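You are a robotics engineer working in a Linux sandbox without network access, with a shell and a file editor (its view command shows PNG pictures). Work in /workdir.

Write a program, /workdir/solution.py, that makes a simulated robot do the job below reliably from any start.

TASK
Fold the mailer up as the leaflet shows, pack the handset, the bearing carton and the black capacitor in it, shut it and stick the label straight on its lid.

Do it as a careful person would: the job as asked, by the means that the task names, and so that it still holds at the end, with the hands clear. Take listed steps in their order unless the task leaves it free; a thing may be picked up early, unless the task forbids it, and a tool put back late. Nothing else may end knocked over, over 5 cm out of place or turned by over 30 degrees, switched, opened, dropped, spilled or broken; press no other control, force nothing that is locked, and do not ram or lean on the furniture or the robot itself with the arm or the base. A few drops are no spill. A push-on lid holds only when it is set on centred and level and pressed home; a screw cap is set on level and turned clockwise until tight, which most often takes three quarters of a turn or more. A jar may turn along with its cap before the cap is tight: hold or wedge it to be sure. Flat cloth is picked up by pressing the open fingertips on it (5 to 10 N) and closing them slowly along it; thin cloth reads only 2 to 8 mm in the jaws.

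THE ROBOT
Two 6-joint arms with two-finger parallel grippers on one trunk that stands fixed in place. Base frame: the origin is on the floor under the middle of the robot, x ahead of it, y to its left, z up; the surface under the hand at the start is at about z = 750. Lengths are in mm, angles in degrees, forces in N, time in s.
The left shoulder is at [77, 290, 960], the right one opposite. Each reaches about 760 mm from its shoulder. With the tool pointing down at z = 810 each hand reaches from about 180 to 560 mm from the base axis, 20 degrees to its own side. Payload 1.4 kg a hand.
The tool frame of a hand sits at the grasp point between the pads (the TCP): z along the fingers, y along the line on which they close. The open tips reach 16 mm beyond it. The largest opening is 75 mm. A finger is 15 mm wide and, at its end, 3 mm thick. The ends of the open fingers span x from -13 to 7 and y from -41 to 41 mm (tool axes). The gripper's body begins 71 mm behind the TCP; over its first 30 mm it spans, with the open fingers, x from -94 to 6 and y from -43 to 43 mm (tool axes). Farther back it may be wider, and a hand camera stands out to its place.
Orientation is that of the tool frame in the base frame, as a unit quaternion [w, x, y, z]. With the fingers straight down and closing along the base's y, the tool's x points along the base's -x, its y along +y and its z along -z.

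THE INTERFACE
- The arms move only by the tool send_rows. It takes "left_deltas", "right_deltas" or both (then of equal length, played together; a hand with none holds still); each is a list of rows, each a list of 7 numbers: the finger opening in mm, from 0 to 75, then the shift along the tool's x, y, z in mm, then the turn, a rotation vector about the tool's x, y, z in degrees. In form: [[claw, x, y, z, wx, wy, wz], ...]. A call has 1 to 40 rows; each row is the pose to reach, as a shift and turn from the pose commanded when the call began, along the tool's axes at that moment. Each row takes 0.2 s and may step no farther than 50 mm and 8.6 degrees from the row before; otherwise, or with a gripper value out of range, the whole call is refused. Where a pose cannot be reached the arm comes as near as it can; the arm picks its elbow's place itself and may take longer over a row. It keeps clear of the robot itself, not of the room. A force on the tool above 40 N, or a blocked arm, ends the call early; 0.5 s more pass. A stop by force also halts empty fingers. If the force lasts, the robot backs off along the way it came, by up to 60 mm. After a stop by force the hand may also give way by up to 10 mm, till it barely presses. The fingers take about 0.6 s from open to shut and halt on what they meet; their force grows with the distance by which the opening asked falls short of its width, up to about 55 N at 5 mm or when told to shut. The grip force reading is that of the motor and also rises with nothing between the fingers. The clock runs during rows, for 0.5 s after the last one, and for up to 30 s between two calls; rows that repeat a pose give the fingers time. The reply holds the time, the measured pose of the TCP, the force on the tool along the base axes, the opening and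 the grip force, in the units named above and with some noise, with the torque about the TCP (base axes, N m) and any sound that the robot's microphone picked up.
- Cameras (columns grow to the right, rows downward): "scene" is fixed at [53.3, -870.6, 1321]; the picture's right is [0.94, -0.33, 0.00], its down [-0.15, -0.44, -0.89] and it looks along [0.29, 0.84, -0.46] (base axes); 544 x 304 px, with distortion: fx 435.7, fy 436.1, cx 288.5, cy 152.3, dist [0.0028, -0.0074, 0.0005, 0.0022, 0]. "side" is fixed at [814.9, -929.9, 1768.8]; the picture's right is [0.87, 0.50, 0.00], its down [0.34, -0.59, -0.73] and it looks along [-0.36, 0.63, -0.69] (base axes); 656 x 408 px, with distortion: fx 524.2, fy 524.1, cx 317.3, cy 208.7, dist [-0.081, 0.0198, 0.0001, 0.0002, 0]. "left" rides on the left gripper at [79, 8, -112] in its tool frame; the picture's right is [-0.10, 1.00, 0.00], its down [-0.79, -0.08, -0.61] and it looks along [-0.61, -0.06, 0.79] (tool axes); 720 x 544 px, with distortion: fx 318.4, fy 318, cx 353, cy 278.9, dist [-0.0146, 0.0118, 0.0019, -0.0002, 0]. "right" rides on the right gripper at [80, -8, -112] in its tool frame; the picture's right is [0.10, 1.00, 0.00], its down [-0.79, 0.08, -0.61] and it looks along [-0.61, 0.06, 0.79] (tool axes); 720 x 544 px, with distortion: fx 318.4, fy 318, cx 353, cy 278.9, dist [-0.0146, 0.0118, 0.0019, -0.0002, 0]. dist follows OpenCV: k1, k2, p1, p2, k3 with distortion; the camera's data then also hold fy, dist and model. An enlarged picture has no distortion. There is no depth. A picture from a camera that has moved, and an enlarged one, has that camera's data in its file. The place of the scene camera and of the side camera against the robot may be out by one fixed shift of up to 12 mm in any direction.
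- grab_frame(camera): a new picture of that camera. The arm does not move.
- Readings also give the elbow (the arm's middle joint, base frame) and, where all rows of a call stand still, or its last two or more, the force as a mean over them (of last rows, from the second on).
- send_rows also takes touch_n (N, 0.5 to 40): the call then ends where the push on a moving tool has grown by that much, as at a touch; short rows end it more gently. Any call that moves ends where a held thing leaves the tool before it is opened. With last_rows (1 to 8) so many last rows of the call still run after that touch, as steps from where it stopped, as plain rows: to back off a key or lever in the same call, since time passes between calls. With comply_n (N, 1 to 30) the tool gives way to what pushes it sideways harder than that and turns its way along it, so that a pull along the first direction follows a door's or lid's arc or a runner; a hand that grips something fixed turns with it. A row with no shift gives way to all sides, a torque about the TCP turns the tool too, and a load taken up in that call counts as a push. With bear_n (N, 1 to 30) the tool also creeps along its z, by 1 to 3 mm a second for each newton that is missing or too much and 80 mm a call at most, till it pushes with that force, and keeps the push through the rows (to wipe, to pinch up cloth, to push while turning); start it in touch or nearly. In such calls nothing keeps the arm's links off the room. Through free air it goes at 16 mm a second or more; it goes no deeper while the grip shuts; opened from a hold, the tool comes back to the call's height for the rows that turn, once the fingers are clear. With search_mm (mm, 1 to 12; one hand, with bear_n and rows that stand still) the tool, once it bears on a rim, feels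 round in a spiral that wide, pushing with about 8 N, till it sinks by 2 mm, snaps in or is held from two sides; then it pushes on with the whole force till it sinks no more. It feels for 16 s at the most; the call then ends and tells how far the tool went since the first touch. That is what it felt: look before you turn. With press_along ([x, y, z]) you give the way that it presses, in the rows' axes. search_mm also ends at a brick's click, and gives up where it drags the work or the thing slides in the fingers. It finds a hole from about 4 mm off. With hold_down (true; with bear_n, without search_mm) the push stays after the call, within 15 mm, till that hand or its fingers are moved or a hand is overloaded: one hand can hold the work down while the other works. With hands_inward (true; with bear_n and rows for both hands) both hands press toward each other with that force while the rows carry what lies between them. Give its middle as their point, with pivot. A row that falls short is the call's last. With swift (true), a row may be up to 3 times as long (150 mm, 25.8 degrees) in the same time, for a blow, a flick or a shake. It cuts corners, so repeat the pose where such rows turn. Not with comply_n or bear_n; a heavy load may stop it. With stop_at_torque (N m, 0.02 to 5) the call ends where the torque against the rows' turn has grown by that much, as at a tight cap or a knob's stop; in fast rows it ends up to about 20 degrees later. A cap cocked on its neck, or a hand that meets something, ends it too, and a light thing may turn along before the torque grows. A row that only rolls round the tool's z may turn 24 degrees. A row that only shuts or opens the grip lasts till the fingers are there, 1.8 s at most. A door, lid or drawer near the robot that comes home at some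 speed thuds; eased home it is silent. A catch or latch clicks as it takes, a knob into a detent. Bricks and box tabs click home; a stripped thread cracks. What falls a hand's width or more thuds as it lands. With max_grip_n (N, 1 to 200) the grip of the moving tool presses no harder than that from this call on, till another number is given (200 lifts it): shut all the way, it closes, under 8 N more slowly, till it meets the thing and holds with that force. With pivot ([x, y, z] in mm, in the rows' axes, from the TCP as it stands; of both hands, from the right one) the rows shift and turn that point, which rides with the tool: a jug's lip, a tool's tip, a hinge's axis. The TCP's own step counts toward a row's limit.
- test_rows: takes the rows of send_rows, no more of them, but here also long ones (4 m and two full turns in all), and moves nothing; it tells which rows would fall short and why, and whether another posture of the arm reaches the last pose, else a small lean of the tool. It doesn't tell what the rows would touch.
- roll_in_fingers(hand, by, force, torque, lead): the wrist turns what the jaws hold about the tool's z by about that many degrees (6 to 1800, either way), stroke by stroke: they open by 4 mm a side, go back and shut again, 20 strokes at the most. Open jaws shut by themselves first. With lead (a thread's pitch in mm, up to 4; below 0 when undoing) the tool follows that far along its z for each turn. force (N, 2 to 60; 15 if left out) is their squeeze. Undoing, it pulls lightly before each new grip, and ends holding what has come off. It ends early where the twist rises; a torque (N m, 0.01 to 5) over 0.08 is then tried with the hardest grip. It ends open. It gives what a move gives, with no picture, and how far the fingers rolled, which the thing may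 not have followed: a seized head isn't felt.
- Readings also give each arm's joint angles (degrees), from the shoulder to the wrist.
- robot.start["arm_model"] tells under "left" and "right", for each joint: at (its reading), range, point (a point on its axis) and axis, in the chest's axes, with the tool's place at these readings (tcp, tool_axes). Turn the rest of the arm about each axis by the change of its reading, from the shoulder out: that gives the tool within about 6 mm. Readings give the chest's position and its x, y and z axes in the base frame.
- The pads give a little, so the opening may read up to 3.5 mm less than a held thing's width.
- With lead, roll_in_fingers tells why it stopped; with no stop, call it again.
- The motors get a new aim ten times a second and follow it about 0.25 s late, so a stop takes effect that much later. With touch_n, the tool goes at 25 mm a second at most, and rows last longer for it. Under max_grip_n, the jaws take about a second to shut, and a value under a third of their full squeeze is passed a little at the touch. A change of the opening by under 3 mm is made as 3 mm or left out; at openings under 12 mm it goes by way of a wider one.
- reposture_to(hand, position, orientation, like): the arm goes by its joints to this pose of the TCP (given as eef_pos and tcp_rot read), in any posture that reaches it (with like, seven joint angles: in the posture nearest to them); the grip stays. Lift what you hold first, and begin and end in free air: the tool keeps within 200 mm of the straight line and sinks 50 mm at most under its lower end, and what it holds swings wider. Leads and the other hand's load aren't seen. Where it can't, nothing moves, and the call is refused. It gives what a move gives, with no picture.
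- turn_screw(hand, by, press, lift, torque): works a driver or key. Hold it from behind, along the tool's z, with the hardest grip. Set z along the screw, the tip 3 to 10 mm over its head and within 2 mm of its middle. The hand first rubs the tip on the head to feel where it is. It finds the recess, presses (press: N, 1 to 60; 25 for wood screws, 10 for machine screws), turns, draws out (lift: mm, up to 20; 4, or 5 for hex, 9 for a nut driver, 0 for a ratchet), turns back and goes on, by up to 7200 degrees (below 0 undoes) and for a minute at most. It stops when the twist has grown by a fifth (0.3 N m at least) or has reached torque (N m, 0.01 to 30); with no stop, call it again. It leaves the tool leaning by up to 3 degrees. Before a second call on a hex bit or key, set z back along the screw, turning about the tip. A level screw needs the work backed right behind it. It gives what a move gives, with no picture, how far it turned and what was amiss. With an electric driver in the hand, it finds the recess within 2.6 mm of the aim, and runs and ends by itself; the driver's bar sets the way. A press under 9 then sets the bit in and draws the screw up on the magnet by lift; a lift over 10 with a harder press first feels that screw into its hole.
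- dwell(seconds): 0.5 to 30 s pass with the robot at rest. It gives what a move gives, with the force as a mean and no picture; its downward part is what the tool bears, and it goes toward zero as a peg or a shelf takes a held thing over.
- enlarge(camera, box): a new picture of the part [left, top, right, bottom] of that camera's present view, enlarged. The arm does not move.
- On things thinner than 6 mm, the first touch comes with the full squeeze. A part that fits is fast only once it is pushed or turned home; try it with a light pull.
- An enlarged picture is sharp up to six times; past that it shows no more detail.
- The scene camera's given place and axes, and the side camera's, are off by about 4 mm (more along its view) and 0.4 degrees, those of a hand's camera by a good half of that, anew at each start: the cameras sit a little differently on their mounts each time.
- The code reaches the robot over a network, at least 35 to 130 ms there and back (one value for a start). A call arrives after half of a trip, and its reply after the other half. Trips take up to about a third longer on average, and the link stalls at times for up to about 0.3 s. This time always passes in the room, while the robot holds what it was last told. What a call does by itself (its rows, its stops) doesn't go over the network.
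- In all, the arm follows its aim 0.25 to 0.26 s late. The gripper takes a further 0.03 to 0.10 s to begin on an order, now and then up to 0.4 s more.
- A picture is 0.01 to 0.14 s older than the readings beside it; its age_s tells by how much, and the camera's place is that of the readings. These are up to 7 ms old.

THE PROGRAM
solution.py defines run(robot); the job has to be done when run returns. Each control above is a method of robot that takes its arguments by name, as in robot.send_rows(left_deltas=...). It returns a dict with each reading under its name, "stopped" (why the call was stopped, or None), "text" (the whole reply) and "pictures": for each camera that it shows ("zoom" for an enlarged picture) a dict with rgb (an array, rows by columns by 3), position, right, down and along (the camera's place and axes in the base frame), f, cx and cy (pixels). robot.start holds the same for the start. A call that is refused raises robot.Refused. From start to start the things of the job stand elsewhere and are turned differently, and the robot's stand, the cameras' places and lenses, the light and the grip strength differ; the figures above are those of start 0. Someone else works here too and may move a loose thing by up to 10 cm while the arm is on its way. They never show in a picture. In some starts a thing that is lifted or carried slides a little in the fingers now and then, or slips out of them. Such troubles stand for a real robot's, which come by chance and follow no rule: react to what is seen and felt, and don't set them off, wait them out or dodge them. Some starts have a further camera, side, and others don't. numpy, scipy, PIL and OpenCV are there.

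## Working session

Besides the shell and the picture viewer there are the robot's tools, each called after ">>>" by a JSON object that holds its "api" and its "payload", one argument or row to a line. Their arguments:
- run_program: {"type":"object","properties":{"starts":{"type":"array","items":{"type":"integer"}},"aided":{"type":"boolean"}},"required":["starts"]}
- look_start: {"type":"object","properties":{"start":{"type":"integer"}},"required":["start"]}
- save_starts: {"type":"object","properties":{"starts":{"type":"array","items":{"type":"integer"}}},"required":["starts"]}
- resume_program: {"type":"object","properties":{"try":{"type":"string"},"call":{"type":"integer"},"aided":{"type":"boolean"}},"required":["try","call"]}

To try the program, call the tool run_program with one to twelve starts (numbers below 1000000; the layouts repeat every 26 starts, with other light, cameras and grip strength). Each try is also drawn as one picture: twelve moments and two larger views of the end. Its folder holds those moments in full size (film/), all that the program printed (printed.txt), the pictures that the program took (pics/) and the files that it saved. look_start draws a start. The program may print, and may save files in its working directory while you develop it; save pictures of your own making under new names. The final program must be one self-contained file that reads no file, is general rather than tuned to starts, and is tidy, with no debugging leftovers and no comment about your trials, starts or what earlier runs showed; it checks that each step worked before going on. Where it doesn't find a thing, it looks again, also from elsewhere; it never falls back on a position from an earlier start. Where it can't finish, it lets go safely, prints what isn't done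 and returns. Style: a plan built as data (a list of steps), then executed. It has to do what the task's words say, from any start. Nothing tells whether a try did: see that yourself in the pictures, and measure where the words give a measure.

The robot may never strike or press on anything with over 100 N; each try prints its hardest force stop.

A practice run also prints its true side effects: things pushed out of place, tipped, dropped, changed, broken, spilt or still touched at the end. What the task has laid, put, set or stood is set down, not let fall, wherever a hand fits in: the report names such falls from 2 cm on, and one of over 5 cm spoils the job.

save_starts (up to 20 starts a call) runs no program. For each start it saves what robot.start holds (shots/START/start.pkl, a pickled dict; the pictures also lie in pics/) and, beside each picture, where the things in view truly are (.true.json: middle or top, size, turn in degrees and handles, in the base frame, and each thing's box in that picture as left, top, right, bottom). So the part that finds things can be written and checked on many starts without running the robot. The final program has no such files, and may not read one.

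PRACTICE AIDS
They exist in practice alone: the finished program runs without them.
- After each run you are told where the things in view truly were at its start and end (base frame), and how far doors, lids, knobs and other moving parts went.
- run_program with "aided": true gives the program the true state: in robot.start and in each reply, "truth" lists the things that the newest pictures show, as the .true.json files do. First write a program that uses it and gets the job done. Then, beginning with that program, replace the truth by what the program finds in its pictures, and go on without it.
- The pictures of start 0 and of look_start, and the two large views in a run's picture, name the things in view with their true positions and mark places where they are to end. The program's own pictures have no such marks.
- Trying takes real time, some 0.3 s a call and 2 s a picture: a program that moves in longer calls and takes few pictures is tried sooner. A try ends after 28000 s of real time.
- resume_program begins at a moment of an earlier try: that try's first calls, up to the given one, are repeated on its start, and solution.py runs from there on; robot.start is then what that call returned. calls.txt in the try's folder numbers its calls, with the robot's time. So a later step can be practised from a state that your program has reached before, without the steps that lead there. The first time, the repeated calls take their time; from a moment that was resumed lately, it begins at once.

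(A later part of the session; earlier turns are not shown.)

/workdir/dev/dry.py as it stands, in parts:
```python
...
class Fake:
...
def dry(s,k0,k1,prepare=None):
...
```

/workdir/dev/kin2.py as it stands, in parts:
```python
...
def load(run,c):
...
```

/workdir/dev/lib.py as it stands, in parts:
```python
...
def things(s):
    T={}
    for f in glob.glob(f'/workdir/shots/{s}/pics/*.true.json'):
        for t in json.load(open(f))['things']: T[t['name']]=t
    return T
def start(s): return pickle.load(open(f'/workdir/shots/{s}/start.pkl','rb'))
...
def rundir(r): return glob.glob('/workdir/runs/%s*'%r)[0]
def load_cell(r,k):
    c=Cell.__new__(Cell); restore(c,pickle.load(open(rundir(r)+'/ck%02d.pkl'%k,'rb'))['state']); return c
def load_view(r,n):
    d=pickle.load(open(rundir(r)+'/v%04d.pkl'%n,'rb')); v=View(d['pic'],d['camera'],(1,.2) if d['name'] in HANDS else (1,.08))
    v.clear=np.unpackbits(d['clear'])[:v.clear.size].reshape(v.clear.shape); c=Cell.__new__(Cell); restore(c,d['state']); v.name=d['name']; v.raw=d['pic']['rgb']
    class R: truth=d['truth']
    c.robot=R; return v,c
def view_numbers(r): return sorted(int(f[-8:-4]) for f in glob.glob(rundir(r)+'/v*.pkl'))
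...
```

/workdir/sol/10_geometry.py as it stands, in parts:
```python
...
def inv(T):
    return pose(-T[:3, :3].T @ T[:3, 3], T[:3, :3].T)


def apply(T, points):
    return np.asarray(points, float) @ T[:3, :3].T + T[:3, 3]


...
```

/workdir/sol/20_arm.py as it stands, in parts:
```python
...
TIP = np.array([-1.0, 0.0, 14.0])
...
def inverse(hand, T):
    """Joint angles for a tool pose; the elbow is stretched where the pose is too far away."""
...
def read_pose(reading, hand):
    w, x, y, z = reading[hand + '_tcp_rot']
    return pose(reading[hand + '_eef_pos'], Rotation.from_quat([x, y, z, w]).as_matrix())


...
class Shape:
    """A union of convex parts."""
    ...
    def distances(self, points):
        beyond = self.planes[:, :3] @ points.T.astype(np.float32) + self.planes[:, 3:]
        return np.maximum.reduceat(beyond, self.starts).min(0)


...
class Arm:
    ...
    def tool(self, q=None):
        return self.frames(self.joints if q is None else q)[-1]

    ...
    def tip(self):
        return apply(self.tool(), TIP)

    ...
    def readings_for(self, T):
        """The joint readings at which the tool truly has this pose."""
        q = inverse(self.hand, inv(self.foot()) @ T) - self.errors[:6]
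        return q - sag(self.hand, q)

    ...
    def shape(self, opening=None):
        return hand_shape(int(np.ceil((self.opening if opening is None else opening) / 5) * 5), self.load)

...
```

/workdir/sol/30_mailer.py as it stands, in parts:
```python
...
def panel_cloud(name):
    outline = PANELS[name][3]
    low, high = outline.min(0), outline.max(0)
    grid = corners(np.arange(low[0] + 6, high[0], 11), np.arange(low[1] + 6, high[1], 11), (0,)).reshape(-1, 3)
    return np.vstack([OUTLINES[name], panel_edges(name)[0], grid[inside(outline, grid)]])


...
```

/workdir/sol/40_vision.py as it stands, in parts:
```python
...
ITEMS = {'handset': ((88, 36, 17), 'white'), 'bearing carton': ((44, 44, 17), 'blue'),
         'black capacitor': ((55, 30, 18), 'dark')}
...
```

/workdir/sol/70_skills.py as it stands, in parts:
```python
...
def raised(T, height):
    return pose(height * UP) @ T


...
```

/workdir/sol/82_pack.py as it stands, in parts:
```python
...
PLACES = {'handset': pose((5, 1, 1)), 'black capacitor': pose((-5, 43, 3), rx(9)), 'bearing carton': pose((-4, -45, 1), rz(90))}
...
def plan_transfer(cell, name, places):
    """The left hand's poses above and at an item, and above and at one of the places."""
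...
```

```bash
cd /workdir && ls runs | tr '\n' ' '; echo; cat dev/dryA.txt dev/dryB.txt | sort -n; nproc; free -g; df -h . | tail -1
```

```text
003_start0 004_start0 005_start0 006_start0 007_start0 007_start4 008_start0 009_start0 010_start0 011_start0 012_start4 013_start4 014_start4 015_start4 016_start4 017_start0 018_start4 019_start4 020_start4 021_start4 022_start4 023_start0 024_start0 025_start0 025_start4 026_start4 027_start4 028_start4 029_start4 030_start4 031_start4 032_start4 033_start4 034_start4 035_start4 036_start4 037_start4 038_start4 039_start4 040_start4 041_start4 042_start4 043_start4 044_start4 045_start4 046_start4 047_start4 048_start4 049_start4 050_start4 051_start4 052_start4 053_start4 054_start4 055_start4 056_start4 057_start4 058_start4 059_start4 060_start4 061_start4 062_start4 
   seen True [ -4. -45.   1.]
   seen True [ -4. -45.   1.]
   seen True [ -4. -45.   1.]
   seen True [ -4. -45.   1.]
   seen True [ -4. -45.   1.]
   seen True [ -4. -45.   1.]
   seen True [-5. 43.  3.]
   seen True [-5. 43.  3.]
   seen True [-5. 43.  3.]
   seen True [-5. 43.  3.]
   seen True [-5. 43.  3.]
   seen True [-5. 43.  3.]
   seen True [5. 1. 1.]
   seen True [5. 1. 1.]
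   seen True [5. 1. 1.]
   seen True [5. 1. 1.]
   seen True [5. 1. 1.]
   seen True [5. 1. 1.]
   seen True [5. 1. 1.]
   seen True [5. 1. 1.]
   seen True [5. 1. 1.]
   seen True [5. 1. 1.]
0 FAILED 24 pack the handset the left hand has no room for its work ['pack', 'plan_transfer', 'choose', 'choose'] [397.5  35.6] 0
1 FAILED 24 pack the handset the left hand has no room for its work ['pack', 'plan_transfer', 'choose', 'choose'] [397.9  55.8] 0
2 FAILED 21 roll the right wall in the right hand has no room for its work ['roll_side', 'sweep_poses', 'choose', 'choose'] [425.   95.2] 0
3 FAILED 25 pack the black capacitor the left hand has no room for its work ['pack', 'plan_transfer', 'choose', 'choose'] [397.9  53.2] 0
4 ok t435 cpu 29 [403.   95.  762.8] 0
5 ok t430 cpu 32 [397.3  26.2 762.8] 0
6 FAILED 18 shift the box there is no good place for the mailer ['shift_box', 'carry'] [402.1  14.5] 0
7 FAILED 6 bend the front wall the right hand has no room for its work ['bend_front_wall', 'pin_pose', 'choose', 'choose'] [282.6 -66.3] -2
8 FAILED 24 pack the handset the left hand has no room for its work ['pack', 'plan_transfer', 'choose', 'choose'] [398.   57.4] 0
9 ok t440 cpu 27 [403.   96.8 762.8] 0
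10 FAILED 25 pack the black capacitor the left hand has no room for its work ['pack', 'plan_transfer', 'choose', 'choose'] [397.3  26.3] 0
11 FAILED 18 shift the box there is no good place for the mailer ['shift_box', 'carry'] [402.    1.1] 0
12 FAILED 24 pack the handset the left hand has no room for its work ['pack', 'plan_transfer', 'choose', 'choose'] [397.   12.8] 0
13 FAILED 18 shift the box there is no good place for the mailer ['shift_box', 'carry'] [404.9 -85. ] 0
14 FAILED 18 shift the box there is no good place for the mailer ['shift_box', 'carry'] [402.8 -40.1] 0
15 FAILED 24 pack the handset the left hand has no room for its work ['pack', 'plan_transfer', 'choose', 'choose'] [397.9  53.2] 0
16 FAILED 25 pack the black capacitor the left hand has no room for its work ['pack', 'plan_transfer', 'choose', 'choose'] [398.   57.4] 0
17 FAILED 18 shift the box there is no good place for the mailer ['shift_box', 'carry'] [363.3 -38.4] 6
18 FAILED 18 shift the box there is no good place for the mailer ['shift_box', 'carry'] [402.9 -43.9] 0
19 ok t429 cpu 31 [397.3  29.8 762.8] 0
20 FAILED 25 pack the black capacitor the left hand has no room for its work ['pack', 'plan_transfer', 'choose', 'choose'] [397.3  25.9] 0
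21 FAILED 18 shift the box there is no good place for the mailer ['shift_box', 'carry'] [402.8 -40.1] 0
22 FAILED 5 take the wing the left hand has no room for its work ['take_wing', 'pinch_poses', 'choose', 'choose'] [446.6 -12.2] -18
23 FAILED 18 shift the box there is no good place for the mailer ['shift_box', 'carry'] [402.7 -34.7] 0
24 ok t446 cpu 27 [403.   96.8 762.8] 0
25 ok t436 cpu 28 [403.   95.  762.8] 0
2
               total        used        free      shared  buff/cache   available
Mem:               3           0           3           0           0           3
Swap:              0           0           0
/dev/vda        252G  3.7G   78G   5% /
```

```bash
cd /workdir && cat dev/lib.py dev/v.py dev/z.py; cat runs/062_start4/printed.txt | cut -c1-260
```

```text
import glob,pickle,json,sys,time
for f in sorted(glob.glob('/workdir/sol/*.py')): exec(compile(open(f).read(),f,'exec'))
np.set_printoptions(precision=2,suppress=True,linewidth=200)
def things(s):
    T={}
    for f in glob.glob(f'/workdir/shots/{s}/pics/*.true.json'):
        for t in json.load(open(f))['things']: T[t['name']]=t
    return T
def start(s): return pickle.load(open(f'/workdir/shots/{s}/start.pkl','rb'))
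def rpose(r,h):
    w,x,y,z=r[h+'_tcp_rot']; return pose(r[h+'_eef_pos'],Rotation.from_quat([x,y,z,w]).as_matrix())
def overlay(v,m,path=None):
    im=(v.rgb[:,:,::-1]*(0.6+0.4*v.clear[...,None])).clip(0,255).astype(np.uint8).copy()
    pts,px,n,pan,bk=expected_edges(v,m)
    for u,b in zip(px,bk): cv2.circle(im,(int(round(u[0]*4)),int(round(u[1]*4))),4,(255,0,0) if b else (0,0,255),-1,8,2)
    if path: cv2.imwrite(path,im)
    return im
exec(open('/workdir/dev/harness.py').read().split('def run(robot)')[0].replace('Cell.view=spy_view',''))
np.set_printoptions(precision=1,suppress=True,linewidth=200)
def rundir(r): return glob.glob('/workdir/runs/%s*'%r)[0]
def load_cell(r,k):
    c=Cell.__new__(Cell); restore(c,pickle.load(open(rundir(r)+'/ck%02d.pkl'%k,'rb'))['state']); return c
def load_view(r,n):
    d=pickle.load(open(rundir(r)+'/v%04d.pkl'%n,'rb')); v=View(d['pic'],d['camera'],(1,.2) if d['name'] in HANDS else (1,.08))
    v.clear=np.unpackbits(d['clear'])[:v.clear.size].reshape(v.clear.shape); c=Cell.__new__(Cell); restore(c,d['state']); v.name=d['name']; v.raw=d['pic']['rgb']
    class R: truth=d['truth']
    c.robot=R; return v,c
def view_numbers(r): return sorted(int(f[-8:-4]) for f in glob.glob(rundir(r)+'/v*.pkl'))
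def sheet(ims,cols,W,path='/workdir/dev/m.png'):
    ims=[cv2.resize(i,(W,int(i.shape[0]*W/i.shape[1])),interpolation=cv2.INTER_AREA) for i in ims]; rows=[]
    for i in range(0,len(ims),cols):
        r=ims[i:i+cols]; H=max(a.shape[0] for a in r)
        rows.append(np.hstack([np.pad(a,((0,H-a.shape[0]),(0,0),(0,0))) for a in r]+[np.zeros((H,W,3),np.uint8)]*(cols-len(r))))
    cv2.imwrite(path,np.vstack(rows))
def label_im(im,t):
    im=np.ascontiguousarray(im); cv2.putText(im,t,(4,24),0,.8,(0,0,255),2); return im
# v.py run cols width [o] n n n-m ...   (o: overlay belief)
exec(open('/workdir/dev/lib.py').read())
r=sys.argv[1]; a=sys.argv[4:]; N=view_numbers(r); sel=[]
for x in a:
    if x=='o': continue
    if x.startswith('-'): sel+=N[int(x):]
    elif '-' in x: lo,hi=map(int,x.split('-')); sel+=[n for n in N if lo<=n<=hi]
    else: sel.append(int(x))
ims=[]
for n in sel:
    v,c=load_view(r,n); ims.append(label_im(overlay(v,c.mailer) if 'o' in a else v.raw[:,:,::-1].copy(),'%d %s'%(n,v.name)))
sheet(ims,int(sys.argv[2]),int(sys.argv[3])); print(sel)
import cv2,glob,numpy as np,sys
run=sys.argv[1]; cols=int(sys.argv[2]) if len(sys.argv)>2 else 4; w=int(sys.argv[3]) if len(sys.argv)>3 else 400
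fs=sorted(glob.glob('/workdir/runs/%s_*/z*.png'%run))
if len(sys.argv)>4: fs=eval('fs[%s]'%sys.argv[4])
ims=[]
for f in fs:
    im=cv2.resize(cv2.imread(f),(w,w*3//4),interpolation=cv2.INTER_AREA); cv2.putText(im,f.split('/')[-1][:-4],(4,16),0,0.55,(0,0,255),2); ims.append(im)
while len(ims)%cols: ims.append(np.zeros_like(ims[0]))
cv2.imwrite('/workdir/dev/m.png',np.vstack([np.hstack(ims[i:i+cols]) for i in range(0,len(ims),cols)]))
== 38 take (call 895)
  shut     label [ 470.7 -312.1  848. ] y-90 t0 [836.0, 860.0]| feeder [ 503.7 -312.1  799. ] y-90 t0 [762.0, 837.0]| tip [ 444.7 -346.8  848.2] miss [-3.7 -2.   0.5] [-0.1  0.2  0.6] 0.2
  peeled   label [ 475.7 -314.1  870. ] y-88 t41 [837.0, 904.0]| feeder [ 503.7 -312.1  799. ] y-90 t0 [762.0, 837.0]| tip [ 453.8 -348.1  892.3] miss [-0.8 -0.7  1.4] [ 1.7 -1.8 -0.9] 0.2
  hang     label [ 456.7 -313.   902. ] y-84 t55 [859.0, 944.0]| feeder [ 503.7 -312.1  799. ] y-90 t0 [762.0, 837.0]| tip [ 440.4 -348.1  928.3] miss [ 0.6 -0.6  0.4] [ 0.5  1.5 -1.3] 0.2
place [408.3  55.1 822.7] 12.961328038186222
  over     label [396.8  52.  889. ] y-71 t54 [847.0, 932.0]| feeder [ 503.7 -312.1  799. ] y-90 t0 [762.0, 837.0]| tip [387.2  14.9 913.7] miss [-1.  -0.8  0.7] [-2.1 -1.3 -0.4] 0.2
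   [924 t895 real 59 cpu 0] M [403.9  73.9 762.4] yaw 13.0 front 89/89 back 91/91 lid 92/91 tuck 90/99 LW 94/94 RW 92/92
== 39 lay (call 924)
  a50      label [409.8  57.  863. ] y-74 t47 [826.0, 900.0]| feeder [ 503.7 -312.1  799. ] y-90 t0 [762.0, 837.0]| tip [399.1  17.8 883.9] miss [ 2.2 -0.3  1.5] [-2.1  0.1  0.9] 0.2
  a40      label [412.8  58.  858. ] y-74 t38 [826.0, 889.0]| feeder [ 503.7 -312.1  799. ] y-90 t0 [762.0, 837.0]| tip [400.1  17.2 875.6] miss [1.3 0.4 1.7] [0.4 0.4 0.4] 0.2
  a30      label [408.8  55.  853. ] y-75 t29 [826.0, 880.0]| feeder [ 503.7 -312.1  799. ] y-90 t0 [762.0, 837.0]| tip [393.1  15.4 866.1] miss [1.7 0.7 1.6] [-0.7 -0.4  0.6] 0.2
  a20      label [406.8  53.  848. ] y-76 t21 [826.0, 870.0]| feeder [ 503.7 -312.1  799. ] y-90 t0 [762.0, 837.0]| tip [389.2  13.7 856. ] miss [0.9 1.3 1.1] [ 0.1 -0.3  0.7] 0.2
  a10      label [404.8  54.  841. ] y-77 t10 [826.0, 857.0]| feeder [ 503.7 -312.1  799. ] y-90 t0 [762.0, 837.0]| tip [386.4  13.8 843.2] miss [0.7 0.4 2.7] [ 0.7 -0.4  1.4] 0.2
  a2       label [404.8  53.  837. ] y-77 t0 [826.0, 849.0]| feeder [ 503.7 -312.1  799. ] y-90 t0 [762.0, 837.0]| tip [386.1  13.4 835.4] miss [0.1 0.7 1.3] [-1.3 -1.   2.2] 0.2
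  side8    label [407.8  61.  838. ] y-77 t2 [826.0, 850.0]| feeder [ 503.7 -312.1  799. ] y-90 t0 [762.0, 837.0]| tip [388.1  21.  836.5] miss [-2.   1.1 -0.1] [-1.6 -1.8  1.1] 0.2
   [947 t910 ] M [403.9  73.9 762.4] yaw 13.0 (true [406.8  81.  763. ] 13 tilt 0) front 89/89 back 91/91 lid 92/87 tuck 90/99 LW 94/94 RW 92/92
   [947 t910 real 64 cpu 0] M [403.9  73.9 762.4] yaw 13.0 (true [406.8  81.  763. ] 13 tilt 0) front 89/89 back 91/91 lid 92/87 tuck 90/99 LW 94/94 RW 92/92
```

```bash
cd /workdir && cat > dev/t1.py <<'E'
__name__='x'
exec(open('/workdir/dev/dry.py').read())
for s in range(26):
    T=things(s); M=T['mailer']; L=T['label']['centre']
    print(s,'blank',np.round(M['centre'][:2]),M['yaw']+90,'label',np.round(L[:2]),'edge',L[0]-178,' '.join('%s %s y%.0f'%(n[-7:],np.round(T[n]['centre'][:2]),T[n]['yaw']) for n in ITEMS), 'side' in start(s)['pictures'])
E
python3 dev/t1.py; OMP_NUM_THREADS=1 python3 dev/dry.py 17 18 6 13 17
```

```text
0 blank [337. -90.] 0.0 label [ 377. -410.] edge 199.0 handset [257. 289.] y30  carton [340. 298.] y-171 pacitor [414. 258.] y12 True
1 blank [387. -48.] 0.0 label [ 427. -368.] edge 249.0 handset [478. 202.] y-55  carton [275. 178.] y119 pacitor [408. 295.] y101 True
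2 blank [437.  60.] 0.0 label [ 477. -260.] edge 299.0 handset [535. 362.] y74  carton [411. 329.] y-4 pacitor [346. 245.] y-116 True
3 blank [337. -40.] 0.0 label [ 377. -360.] edge 199.0 handset [355. 317.] y-95  carton [239. 178.] y86 pacitor [239. 320.] y-56 True
4 blank [437.  10.] 0.0 label [ 477. -310.] edge 299.0 handset [420. 396.] y-44  carton [320. 214.] y106 pacitor [486. 304.] y-36 True
5 blank [387. -90.] 0.0 label [ 427. -410.] edge 249.0 handset [264. 234.] y-167  carton [278. 113.] y102 pacitor [389. 250.] y103 True
6 blank [387.  60.] 0.0 label [ 427. -260.] edge 249.0 handset [479. 408.] y-83  carton [259. 366.] y-27 pacitor [326. 442.] y18 True
7 blank [ 324. -119.] 16.0 label [ 377. -410.] edge 199.0 handset [429. 160.] y-55  carton [404. 250.] y-71 pacitor [237. 289.] y93 True
8 blank [437. -40.] 0.0 label [ 477. -360.] edge 299.0 handset [471. 241.] y-63  carton [366. 227.] y-124 pacitor [369. 316.] y-37 True
9 blank [487.  10.] 0.0 label [ 527. -310.] edge 349.0 handset [569. 306.] y-87  carton [369. 386.] y125 pacitor [472. 387.] y-39 True
10 blank [ 465. -100.] 36.0 label [ 477. -410.] edge 299.0 handset [456. 294.] y-12  carton [353. 157.] y-61 pacitor [438. 197.] y-100 True
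11 blank [337.  60.] 0.0 label [ 377. -260.] edge 199.0 handset [429. 310.] y-55  carton [250. 394.] y-24 pacitor [382. 426.] y103 True
12 blank [468. -72.] -71.0 label [ 427. -460.] edge 249.0 handset [482. 153.] y61  carton [261. 174.] y91 pacitor [294.  61.] y-172 True
13 blank [387. -40.] 0.0 label [ 427. -360.] edge 249.0 handset [440. 227.] y-10  carton [280. 280.] y50 pacitor [284. 148.] y138 True
14 blank [437.  10.] 0.0 label [ 477. -310.] edge 299.0 handset [478. 259.] y-87  carton [455. 382.] y52 pacitor [354. 382.] y125 True
15 blank [387. -40.] 0.0 label [ 427. -360.] edge 249.0 handset [304. 232.] y106  carton [451. 298.] y-87 pacitor [283. 326.] y129 True
16 blank [387. -40.] 0.0 label [ 427. -360.] edge 249.0 handset [330. 334.] y-56  carton [475. 218.] y87 pacitor [490. 286.] y67 True
17 blank [387.  10.] 0.0 label [ 427. -310.] edge 249.0 handset [431. 287.] y3  carton [259. 199.] y-111 pacitor [472. 187.] y-180 True
18 blank [387.  10.] 0.0 label [ 427. -310.] edge 249.0 handset [479. 260.] y-55  carton [272. 365.] y15 pacitor [281. 225.] y5 True
19 blank [437. -90.] 0.0 label [ 477. -410.] edge 299.0 handset [433. 202.] y-135  carton [314. 151.] y-101 pacitor [448. 286.] y-33 True
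20 blank [ 396. -135.] 27.0 label [ 427. -460.] edge 249.0 handset [462. 212.] y5  carton [319. 127.] y109 pacitor [275. 238.] y3 True
21 blank [387.  10.] 0.0 label [ 427. -310.] edge 249.0 handset [487. 332.] y-6  carton [299. 359.] y-77 pacitor [472. 244.] y176 True
22 blank [487.  10.] 0.0 label [ 527. -310.] edge 349.0 handset [495. 398.] y19  carton [465. 266.] y-137 pacitor [544. 308.] y-45 True
23 blank [460. -66.] 65.0 label [ 427. -310.] edge 249.0 handset [388. 289.] y39  carton [275. 390.] y-13 pacitor [477. 346.] y121 True
24 blank [487.  10.] 0.0 label [ 527. -310.] edge 349.0 handset [548. 301.] y175  carton [364. 267.] y134 pacitor [411. 388.] y-117 True
25 blank [437.  10.] 0.0 label [ 477. -310.] edge 299.0 handset [527. 304.] y-57  carton [377. 380.] y77 pacitor [337. 230.] y-14 True
   17 hold the box
     l h-89 l45 s-1 r21 m39 | h-89 l45 s-1 r15 m40 | h-89 l45 s-1 r19 m40 | h-89 l56 s-1 r19 m33
   18 shift the box
6 FAILED 18 shift the box there is no good place for the mailer ['shift_box', 'carry'] [402.1  14.5] 0
   17 hold the box
     l h-89 l45 s-1 r21 m51 | h-89 l45 s-1 r15 m54 | h-89 l45 s-1 r19 m54 | h-89 l56 s-1 r19 m44
   18 shift the box
13 FAILED 18 shift the box there is no good place for the mailer ['shift_box', 'carry'] [404.9 -85. ] 0
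   17 hold the box
     l h-83 l45 s-1 r21 m32 | h-83 l45 s-1 r15 m35 | h-83 l45 s-1 r19 m35 | h-83 l56 s-1 r19 m26
   18 shift the box
17 FAILED 18 shift the box there is no good place for the mailer ['shift_box', 'carry'] [363.3 -38.4] 6
```

```bash
cd /workdir && cat runs/043_start4/printed.txt | cut -c1-330; python3 dev/v.py 043 4 480 533-660
```

```text
== 23 clear the way (call 533)
   [535 t528 real 3 cpu 0] M [430.1  67.6 762.6] yaw 0.6 (true [428.8  69.  763. ] 1 tilt 0) front 85/86 back 87/86 lid 2/3 LFE 90/90 LBE 87/90 LO 90/90 LT 90/82 LI 90/98 RFE 91/? RBE 86/? RO 90/? RT 90/? RI 88/?
== 24 pack the handset (call 535)
   [551 t543 gripped] M [430.1  67.6 762.6] yaw 0.6 (true [428.8  69.  763. ] 1 tilt 0) front 85/86 back 87/86 lid 2/3 LFE 90/? LBE 87/90 LO 90/90 LT 90/82 LI 90/98 RFE 91/? RBE 86/? RO 90/? RT 90/? RI 88/?
   [551 ] l tip(m) [-25.6 320.8   6.2] miss [1.2 1.  2.4] F [-0.3 -0.8  1.7] w 35.5
   [566 t557 set down] M [430.1  67.6 762.6] yaw 0.6 (true [428.8  69.  763. ] 1 tilt 0) front 85/86 back 87/86 LFE 90/90 LBE 87/? LO 90/90 LT 90/? LI 90/98 RFE 91/90 RBE 86/90 RO 90/90 RT 90/88 RI 88/92
   [566 ] l tip(m) [-7.9 -0.8 10.2] miss [-1.9  1.9 -3.6] F [-0.2  1.5  1.1] w 35.5
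   seen True [ 9.4 -1.9  1. ]
   [573 t566 real 57 cpu 1] M [430.1  67.6 762.6] yaw 0.6 (true [428.8  69.  763. ] 1 tilt 0) front 85/86 back 87/86 lid 2/3 LFE 90/? LBE 87/90 LO 90/90 LT 90/82 LI 90/98 RFE 91/? RBE 86/? RO 90/? RT 90/88 RI 88/?
== 25 pack the black capacitor (call 573)
   [589 t581 gripped] M [430.1  67.6 762.6] yaw 0.6 (true [428.8  69.  763. ] 1 tilt 0) front 85/86 back 87/86 lid 2/3 LFE 90/90 LBE 87/90 LO 90/90 LT 90/82 LI 90/98 RFE 91/? RBE 86/? RO 90/? RT 90/? RI 88/?
   [589 ] l tip(m) [ 47.6 234.6   7.4] miss [ 4.4 -0.3  1.5] F [-0.3  0.9  0.6] w 30.0
   [604 t594 set down] M [430.1  67.6 762.6] yaw 0.6 (true [428.8  69.  763. ] 1 tilt 0) front 85/86 back 87/86 lid 2/3 LFE 90/90 LBE 87/90 LO 90/90 LT 90/82 LI 90/98 RFE 91/? RBE 86/? RO 90/90 RT 90/? RI 88/92
   [604 ] l tip(m) [ 6.7 40.4 10.8] miss [-2.7  1.2 -1.9] F [0.1 0.3 0.8] w 29.8
   seen True [16.3 43.8  3. ]
   [611 t602 real 55 cpu 1] M [430.1  67.6 762.6] yaw 0.6 (true [428.8  69.  763. ] 1 tilt 0) front 85/86 back 87/86 lid 2/3 LFE 90/90 LBE 87/90 LO 90/90 LT 90/82 LI 90/98 RFE 91/? RBE 86/? RO 90/? RT 90/? RI 88/?
== 26 pack the bearing carton (call 611)
   [627 t618 gripped] M [430.1  67.6 762.6] yaw 0.6 (true [428.8  69.  763. ] 1 tilt 0) front 85/86 back 87/86 lid 2/3 LFE 90/? LBE 87/90 LO 90/90 LT 90/82 LI 90/98 RFE 91/90 RBE 86/? RO 90/? RT 90/? RI 88/?
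   [627 ] l tip(m) [-113.9  146.4    8. ] miss [-1.7  0.4 -0.6] F [ 0.1 -0.3  0.7] w 43.7
   [642 t630 set down] M [430.1  67.6 762.6] yaw 0.6 (true [426.8  78.  763. ] 8 tilt 0) front 85/86 back 87/86 LFE 90/? LBE 87/? LO 90/90 LT 90/? LI 90/98 RFE 91/90 RBE 86/90 RO 90/90 RT 90/88 RI 88/92
   [642 ] l tip(m) [-21.6 -33.    7.3] miss [ 17.6 -11.8  -1.6] F [ 0.3  0.7 11.1] w 43.9
   seen True [-21.8 -37.6   1. ]
   [649 t638 real 65 cpu 1] M [430.1  67.6 762.6] yaw 0.6 (true [423.8  77.  763. ] 9 tilt 0) front 85/86 back 87/86 LFE 90/? LBE 87/? LO 90/? LT 90/? LI 90/? RFE 91/90 RBE 86/90 RO 90/90 RT 90/88 RI 88/92
[538, 551, 566, 573, 576, 589, 604, 611, 614, 627, 642, 649]
```

View /workdir/dev/m.png

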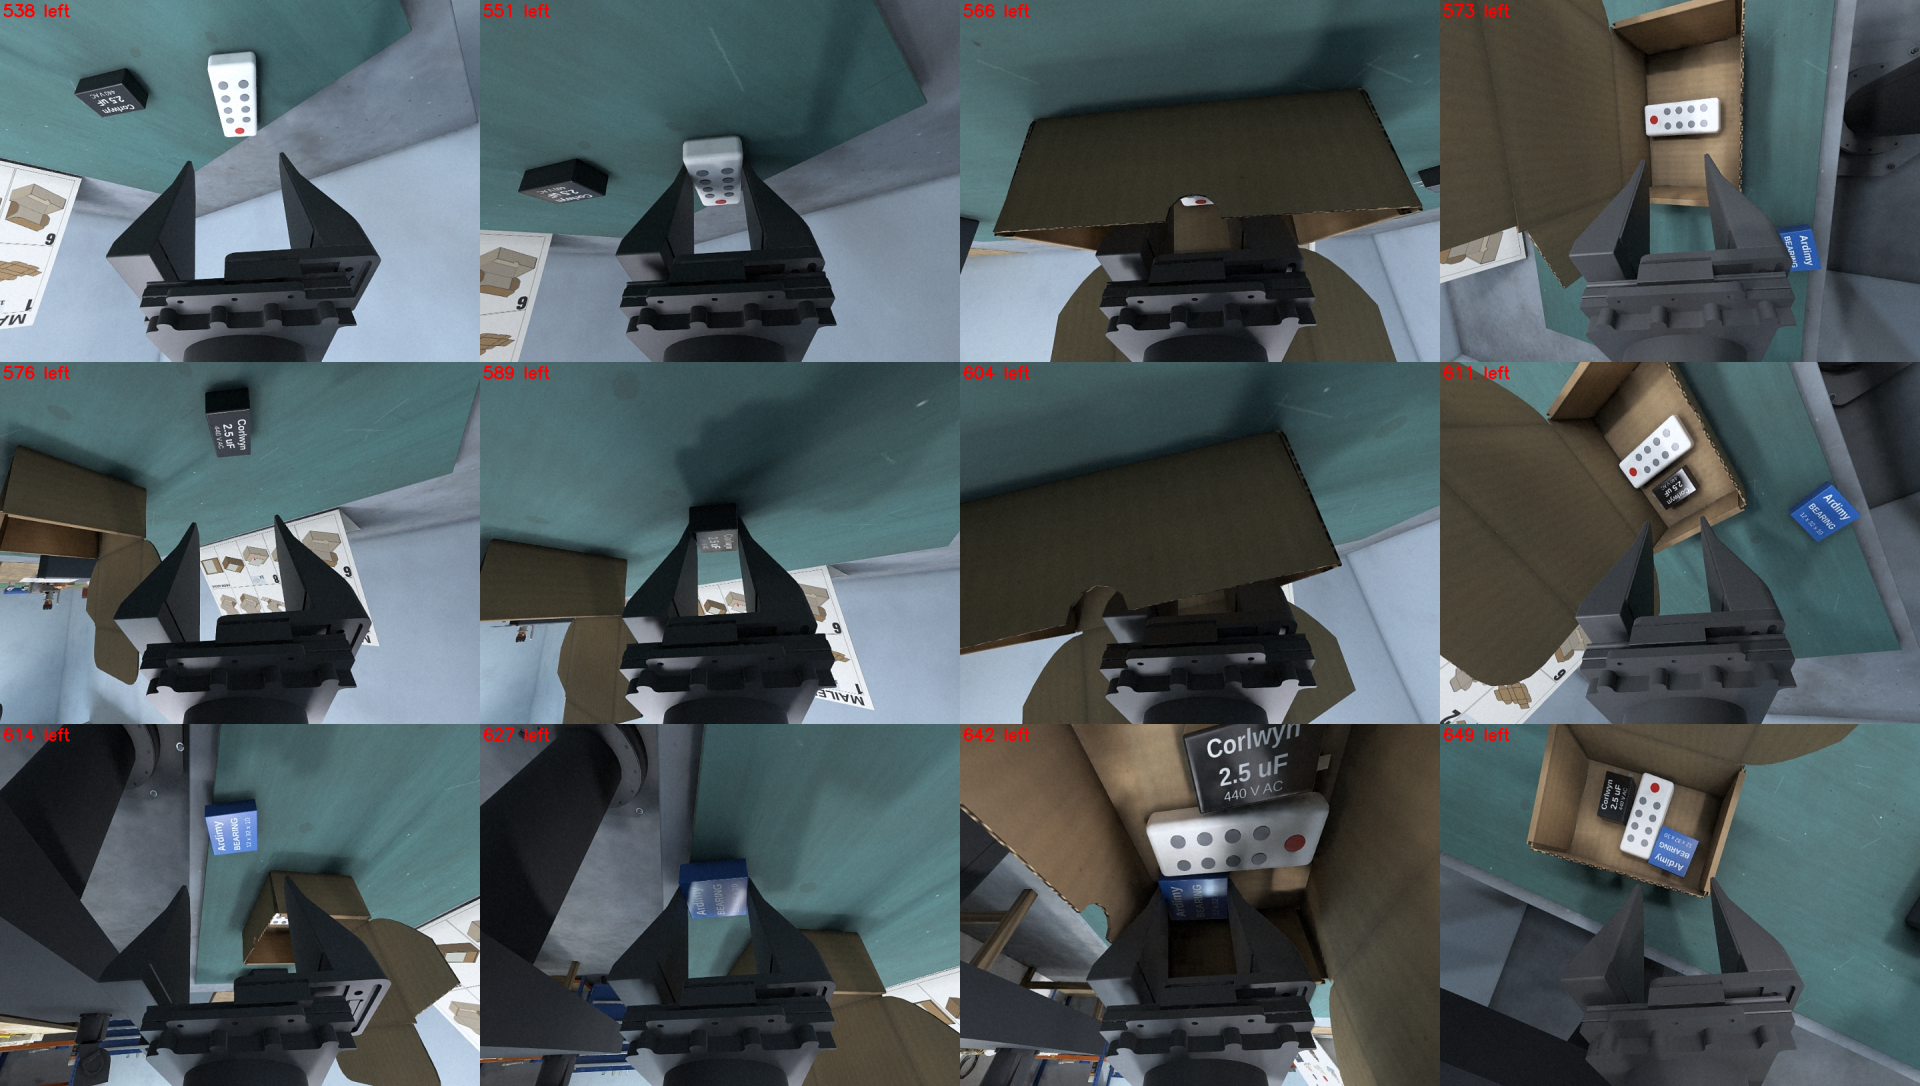

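```bash
cd /workdir && cat > dev/t2.py <<'E'
__name__='x'
exec(open('/workdir/dev/dry.py').read())
c=load_cell('043',26); c.robot=Fake(start(4)); c.robot.T={h:a.command for h,a in c.arms.items()}
VERBOSE=True
v,c2=load_view('043',614)
place=c.mailer.floor@PLACES['bearing carton']
P=plan_transfer(c,'bearing carton',[place])
a=c.arms['left']
T=P[3]; M=inv(c.mailer.floor)
for i,part in enumerate(a.shape(44).parts):
    d={n:Shape([part]).distances(apply(inv(T)@F,panel_cloud(n))).min() for n,F in c.mailer.poses.items()}
    n=min(d,key=d.get); p=apply(M@T,part); print(i,n,round(float(d[n]),1),p.min(0),p.max(0))
log=pickle.load(open(rundir('043')+'/log.pkl','rb'))
for n,r in log:
    if 628<n<646:
        q=inverse('left',read_pose(r,'left')); print(n,apply(M,apply(a.tool(q),TIP)),r['left_ft_force'],r['left_gripper_width'],q)
E
python3 dev/t2.py
```

```text
     l h-74 l18 s-0 r30 m37 | h-74 l18 s-0 r16 m27 | h-89 l18 s0 r15 m36 | h-89 l18 s0 r10 m52
0 floor 5.3 [ 18.5 -68.4   5. ] [ 26.5 -27.6  56.3]
1 right top 9.8 [ 18.5 -73.9  43. ] [ 31.5 -23.5  71.8]
2 right top 12.1 [  18.5 -112.1   55.4] [ 39.5 -18.  103.1]
3 lid 13.6 [  18.5 -112.1   72.5] [ 43.5 -13.  118.3]
4 floor 5.3 [-34.5 -68.4   5. ] [-26.5 -27.6  56.3]
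5 right top 9.8 [-39.5 -73.9  43. ] [-26.5 -23.5  71.8]
6 right top 12.1 [ -47.5 -112.1   55.4] [-26.5 -18.  103.1]
7 front 15.3 [ -51.5 -112.1   72.5] [-26.5 -13.  118.3]
8 lid 17.7 [ -50.  -107.2   87.4] [ 42.   -2.8 146.9]
9 lid 29.7 [-37.  -81.7 121.2] [ 29.   10.4 232. ]
10 left top 32.6 [-14.  -21.9  99. ] [  6.   63.9 140.5]
11 left top 16.1 [-26.   48.   79.6] [ 18.   94.9 127.2]
629 [-119.6  149.9   83.1] [2.0, 0.3, -0.9] 43.7 [ 14.9  -2.4 134.4  34.1  73.7 -57.5]
631 [ -8.8 -43.4  95.6] [-2.7, 1.8, -0.7] 43.7 [ 35.8  35.1  81.9  46.6  75.3 -51.4]
633 [ -5.9 -44.3  93.5] [-4.9, 3.0, -0.2] 43.7 [ 35.8  38.9  75.7  52.   75.7 -51.2]
635 [ 10.  -56.5  47.3] [-0.2, 0.8, 2.2] 43.7 [ 36.   42.5  81.   39.1  75.9 -51. ]
637 [  8.7 -54.9  44. ] [1.5, -0.5, 2.5] 43.7 [ 36.   42.8  81.3  38.9  76.1 -51.1]
639 [-21.2 -32.2  10.2] [0.5, -0.6, 2.8] 43.7 [ 36.   46.1  83.   42.9  76.  -50.9]
641 [-21.6 -33.    7.3] [0.3, 0.7, 11.1] 43.9 [ 36.1  46.2  83.5  42.   76.  -50.6]
644 [-21.8 -32.7   9.7] [0.1, 0.8, 0.6] 49.9 [ 36.1  45.9  83.5  42.3  76.1 -50.6]
```

```bash
cd /workdir && cat >> dev/t2.py <<'E'
for T in (P[2],raised(P[3],24),P[3]): print(a.readings_for(T))
for n,r in log:
    if 628<n<646: print(n,r['left_joint angles'] if 'left_joint angles' in r else [k for k in r], r['clock'], r['left_ft_torque'], r['text'][:100])
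print(c.arms['right'].tip(), c.arms['right'].joints)
E
python3 dev/t2.py | tail -16; ls runs/043_start4 runs/043_start4/film | head -60; sed -n 1,12p runs/043_start4/calls.txt; grep -n "^ *63[0-9]" runs/043_start4/calls.txt | cut -c1-200
```

```text
left_eef_pos: [444.7, 12.0, 825.1]
left_tcp_rot: [0.161, 0.69, 0.699, -0.099]
left_ft_f
639 [36.0, 46.0, 0.0, 83.2, 42.8, 76.0, -50.9] 627.8 [0.06, -0.11, -0.05] clock: 627.8
left_eef_pos: [415.4, 33.2, 789.9]
left_tcp_rot: [0.084, 0.687, 0.713, -0.112]
left_ft_
641 [36.1, 46.2, 0.0, 83.6, 41.9, 76.0, -50.6] 629.8 [0.02, -0.02, 0.0] clock: 629.8
left_eef_pos: [415.0, 32.4, 787.0]
left_tcp_rot: [0.086, 0.686, 0.714, -0.112]
left_ft_
644 [36.1, 46.0, 0.0, 83.4, 42.4, 76.1, -50.6] 632.0 [-0.02, 0.08, 0.03] clock: 632.0
left_eef_pos: [414.8, 32.7, 789.4]
left_tcp_rot: [0.086, 0.686, 0.714, -0.111]
left_ft_
[ 330.1 -398.8  950.1] [-19.4   5.5 101.6  64.3  86.5 -15. ]
runs/043_start4:
calls.txt
ck24.pkl
ck25.pkl
ck26.pkl
ck27.pkl
film
film.png
log.pkl
pics
printed.txt
solution.py
v0538.pkl
v0551.pkl
v0566.pkl
v0573.pkl
v0576.pkl
v0589.pkl
v0604.pkl
v0611.pkl
v0614.pkl
v0627.pkl
v0642.pkl
v0649.pkl

runs/043_start4/film:
00_466s.png
01_492s.png
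02_492s.png
03_518s.png
04_518s.png
05_545s.png
06_545s.png
07_574s.png
08_574s.png
09_607s.png
10_607s.png
11_638s.png
1 0.5 s test_rows
2 3.1 s send_rows
3 3.3 s test_rows
4 5.1 s send_rows
5 5.5 s test_rows
6 10.4 s send_rows
7 10.5 s grab_frame
8 10.8 s test_rows
9 12.6 s send_rows
10 12.8 s grab_frame
11 13.1 s test_rows
12 15.7 s send_rows
630:630 620.0 s test_rows
631:631 622.6 s send_rows
632:632 622.7 s test_rows
633:633 623.5 s send_rows
634:634 623.7 s test_rows
635:635 625.5 s send_rows
636:636 625.6 s test_rows
637:637 626.7 s send_rows
638:638 626.8 s test_rows
639:639 627.8 s send_rows
```

```bash
cd /workdir && python3 dev/t2.py | grep -v "^left_\|^$" | tail -16 | cut -c1-200; ls runs/043_start4/pics | head
```

```text
637 [  8.7 -54.9  44. ] [1.5, -0.5, 2.5] 43.7 [ 36.   42.8  81.3  38.9  76.1 -51.1]
639 [-21.2 -32.2  10.2] [0.5, -0.6, 2.8] 43.7 [ 36.   46.1  83.   42.9  76.  -50.9]
641 [-21.6 -33.    7.3] [0.3, 0.7, 11.1] 43.9 [ 36.1  46.2  83.5  42.   76.  -50.6]
644 [-21.8 -32.7   9.7] [0.1, 0.8, 0.6] 49.9 [ 36.1  45.9  83.5  42.3  76.1 -50.6]
[ 35.7  39.3  75.   52.2  75.8 -51.2]
[ 35.9  43.4  82.5  40.7  75.8 -51.1]
[ 35.9  45.7  84.4  36.5  75.8 -51. ]
629 [14.9, -2.4, 0.0, 134.5, 34.1, 73.7, -57.5] 619.8 [-0.01, 0.05, -0.04] clock: 619.8
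631 [35.8, 35.1, 0.0, 81.9, 46.6, 75.3, -51.4] 622.6 [-0.03, -0.05, -0.04] clock: 622.6
633 [35.8, 38.9, 0.0, 75.8, 51.9, 75.7, -51.3] 623.5 [-0.01, -0.02, -0.06] clock: 623.5
635 [35.9, 42.5, 0.0, 81.0, 39.0, 75.8, -51.1] 625.5 [-0.1, -0.07, -0.04] clock: 625.5
637 [36.1, 42.8, 0.0, 81.3, 39.0, 76.1, -51.1] 626.7 [-0.2, -0.19, -0.03] clock: 626.7
639 [36.0, 46.0, 0.0, 83.2, 42.8, 76.0, -50.9] 627.8 [0.06, -0.11, -0.05] clock: 627.8
641 [36.1, 46.2, 0.0, 83.6, 41.9, 76.0, -50.6] 629.8 [0.02, -0.02, 0.0] clock: 629.8
644 [36.1, 46.0, 0.0, 83.4, 42.4, 76.1, -50.6] 632.0 [-0.02, 0.08, 0.03] clock: 632.0
[ 330.1 -398.8  950.1] [-19.4   5.5 101.6  64.3  86.5 -15. ]
589_zoom.json
589_zoom.png
594_left.json
594_left.png
607_left.json
607_left.png
623_left.json
623_left.png
630_left.json
630_left.png
```

View /workdir/runs/043_start4/film/11_638s.png

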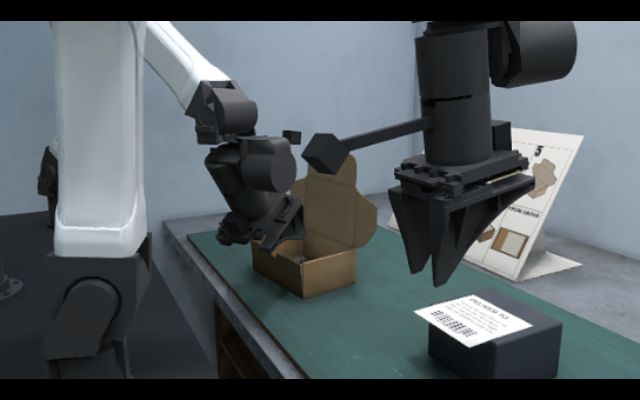

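```bash
cd /workdir && cat > dev/t3.py <<'E'
exec(open('/workdir/dev/lib.py').read())
for n in view_numbers('043'):
    v,c=load_view('043',n); a=c.arms['left']
    print(n,'goal',a.goal,'lead',a.lead,'cmd-read',inverse('left',a.command)-a.joints)
E
python3 dev/t3.py; grep -n "def pack" -A32 runs/043_start4/solution.py | tail -22
```

```text
538 goal [ -8.8   8.1 124.   21.2 108.2  33.9] lead [0. 0. 0. 0. 0. 0.] cmd-read [ 1.6  1.5 -4.9  5.9  3.4  1.5]
551 goal [ -9.9  20.4 133.   -1.1 106.5  30.2] lead [ 1.6 -0.5 -3.6  7.   3.3  0.6] cmd-read [ 1.3 -0.5 -2.7  6.   2.9  0.6]
566 goal [ 37.4  32.6 111.9   8.6 108.2  35.4] lead [-0.1  1.5 -4.9  6.   0.2  0.6] cmd-read [-0.   2.3 -4.1  5.4  0.4  0.3]
573 goal [ 13.2  13.  123.7  19.7  69.1 108.5] lead [0. 0. 0. 0. 0. 0.] cmd-read [ 0.5  2.  -3.6  5.1  1.   0.3]
576 goal [ -6.4  19.8 111.1  18.9  67.2 -35.6] lead [0. 0. 0. 0. 0. 0.] cmd-read [ 1.3  1.4 -4.4  5.   2.8  0.1]
589 goal [ -7.   30.4 118.9   1.   66.8 -36.5] lead [ 1.3 -1.2 -3.   6.4  3.2  0.3] cmd-read [ 1.1 -0.5 -2.9  5.3  2.5 -0. ]
604 goal [ 36.1  31.4 116.3   3.6 117.2  28.8] lead [ 0.3  1.6 -4.8  6.2  1.1  1.1] cmd-read [ 0.1  2.  -3.9  5.8  0.4  0.6]
611 goal [ 15.8  20.1 102.7  44.3  80.   77.8] lead [0. 0. 0. 0. 0. 0.] cmd-read [ 0.6  3.9 -5.   4.9  1.1  0.5]
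614 goal [ 16.1  -0.4 129.8  38.9  75.2 -55.5] lead [0. 0. 0. 0. 0. 0.] cmd-read [ 1.1  1.6 -4.6  5.3  1.   1. ]
627 goal [ 16.5  12.7 139.3  16.4  75.2 -55.7] lead [ 1.1  0.  -4.6  7.   1.8  1.4] cmd-read [ 0.7  0.5 -3.9  6.7  1.2  0.9]
642 goal [ 35.9  46.   84.6  36.   75.8 -51. ] lead [-0.3  5.8 -4.2  8.9  0.   0.2] cmd-read [-0.3  6.1 -2.9  2.7 -0.4  0.1]
649 goal [ 60.1  36.4  87.3  53.5 120.4 -89. ] lead [0. 0. 0. 0. 0. 0.] cmd-read [-0.6  2.4 -5.4  5.1 -0.9 -0.7]
1966-    cell.glide('left', [raised(poses[1], 3)])
1967-    cell.settle('left')
1968-    cell.glide('left', [poses[1]])
1969-    if abs(cell.grip('left', 0, ITEM_GRIP, 1.6) - size[1] + 1) > 4:
1970-        raise Trouble(f'the {name} is not in the fingers')
1971-    snap(cell, 'gripped', ('left',)); tipinfo(cell, 'left')
1972-    arm.carries(solid_of(size, cell.items.pop(name)))
1973-    cell.glide('left', [poses[0]], ZERO, 100)
1974-    cell.travel('left', poses[2], speed=140)
1975-    cell.settle('left', 2, 1)
1976-    cell.glide('left', [raised(poses[3], 24)])
1977-    cell.settle('left')
1978-    cell.glide('left', [raised(poses[3], -3)], speed=30, wait=0.2)
1979-    snap(cell, 'set down', ('left',)); tipinfo(cell, 'left')
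1980-    arm.load, cell.items[name] = (), place
1981-    cell.grip('left', size[1] + 6)
1982-    cell.glide('left', [poses[2]], ZERO, 90)
1983-    cell.travel('left', cell.vantage('left', place[:3, 3], 260, heading=cell.mailer.yaw(), lean=10))
1984-    ok = spot_item(cell, name, [cell.view('left')], around(place[:3, 3], 40), place[2, 3])
1985-    print('   seen', ok, apply(inv(cell.mailer.floor), cell.items[name][:3, 3]))
1986-
1987-
```

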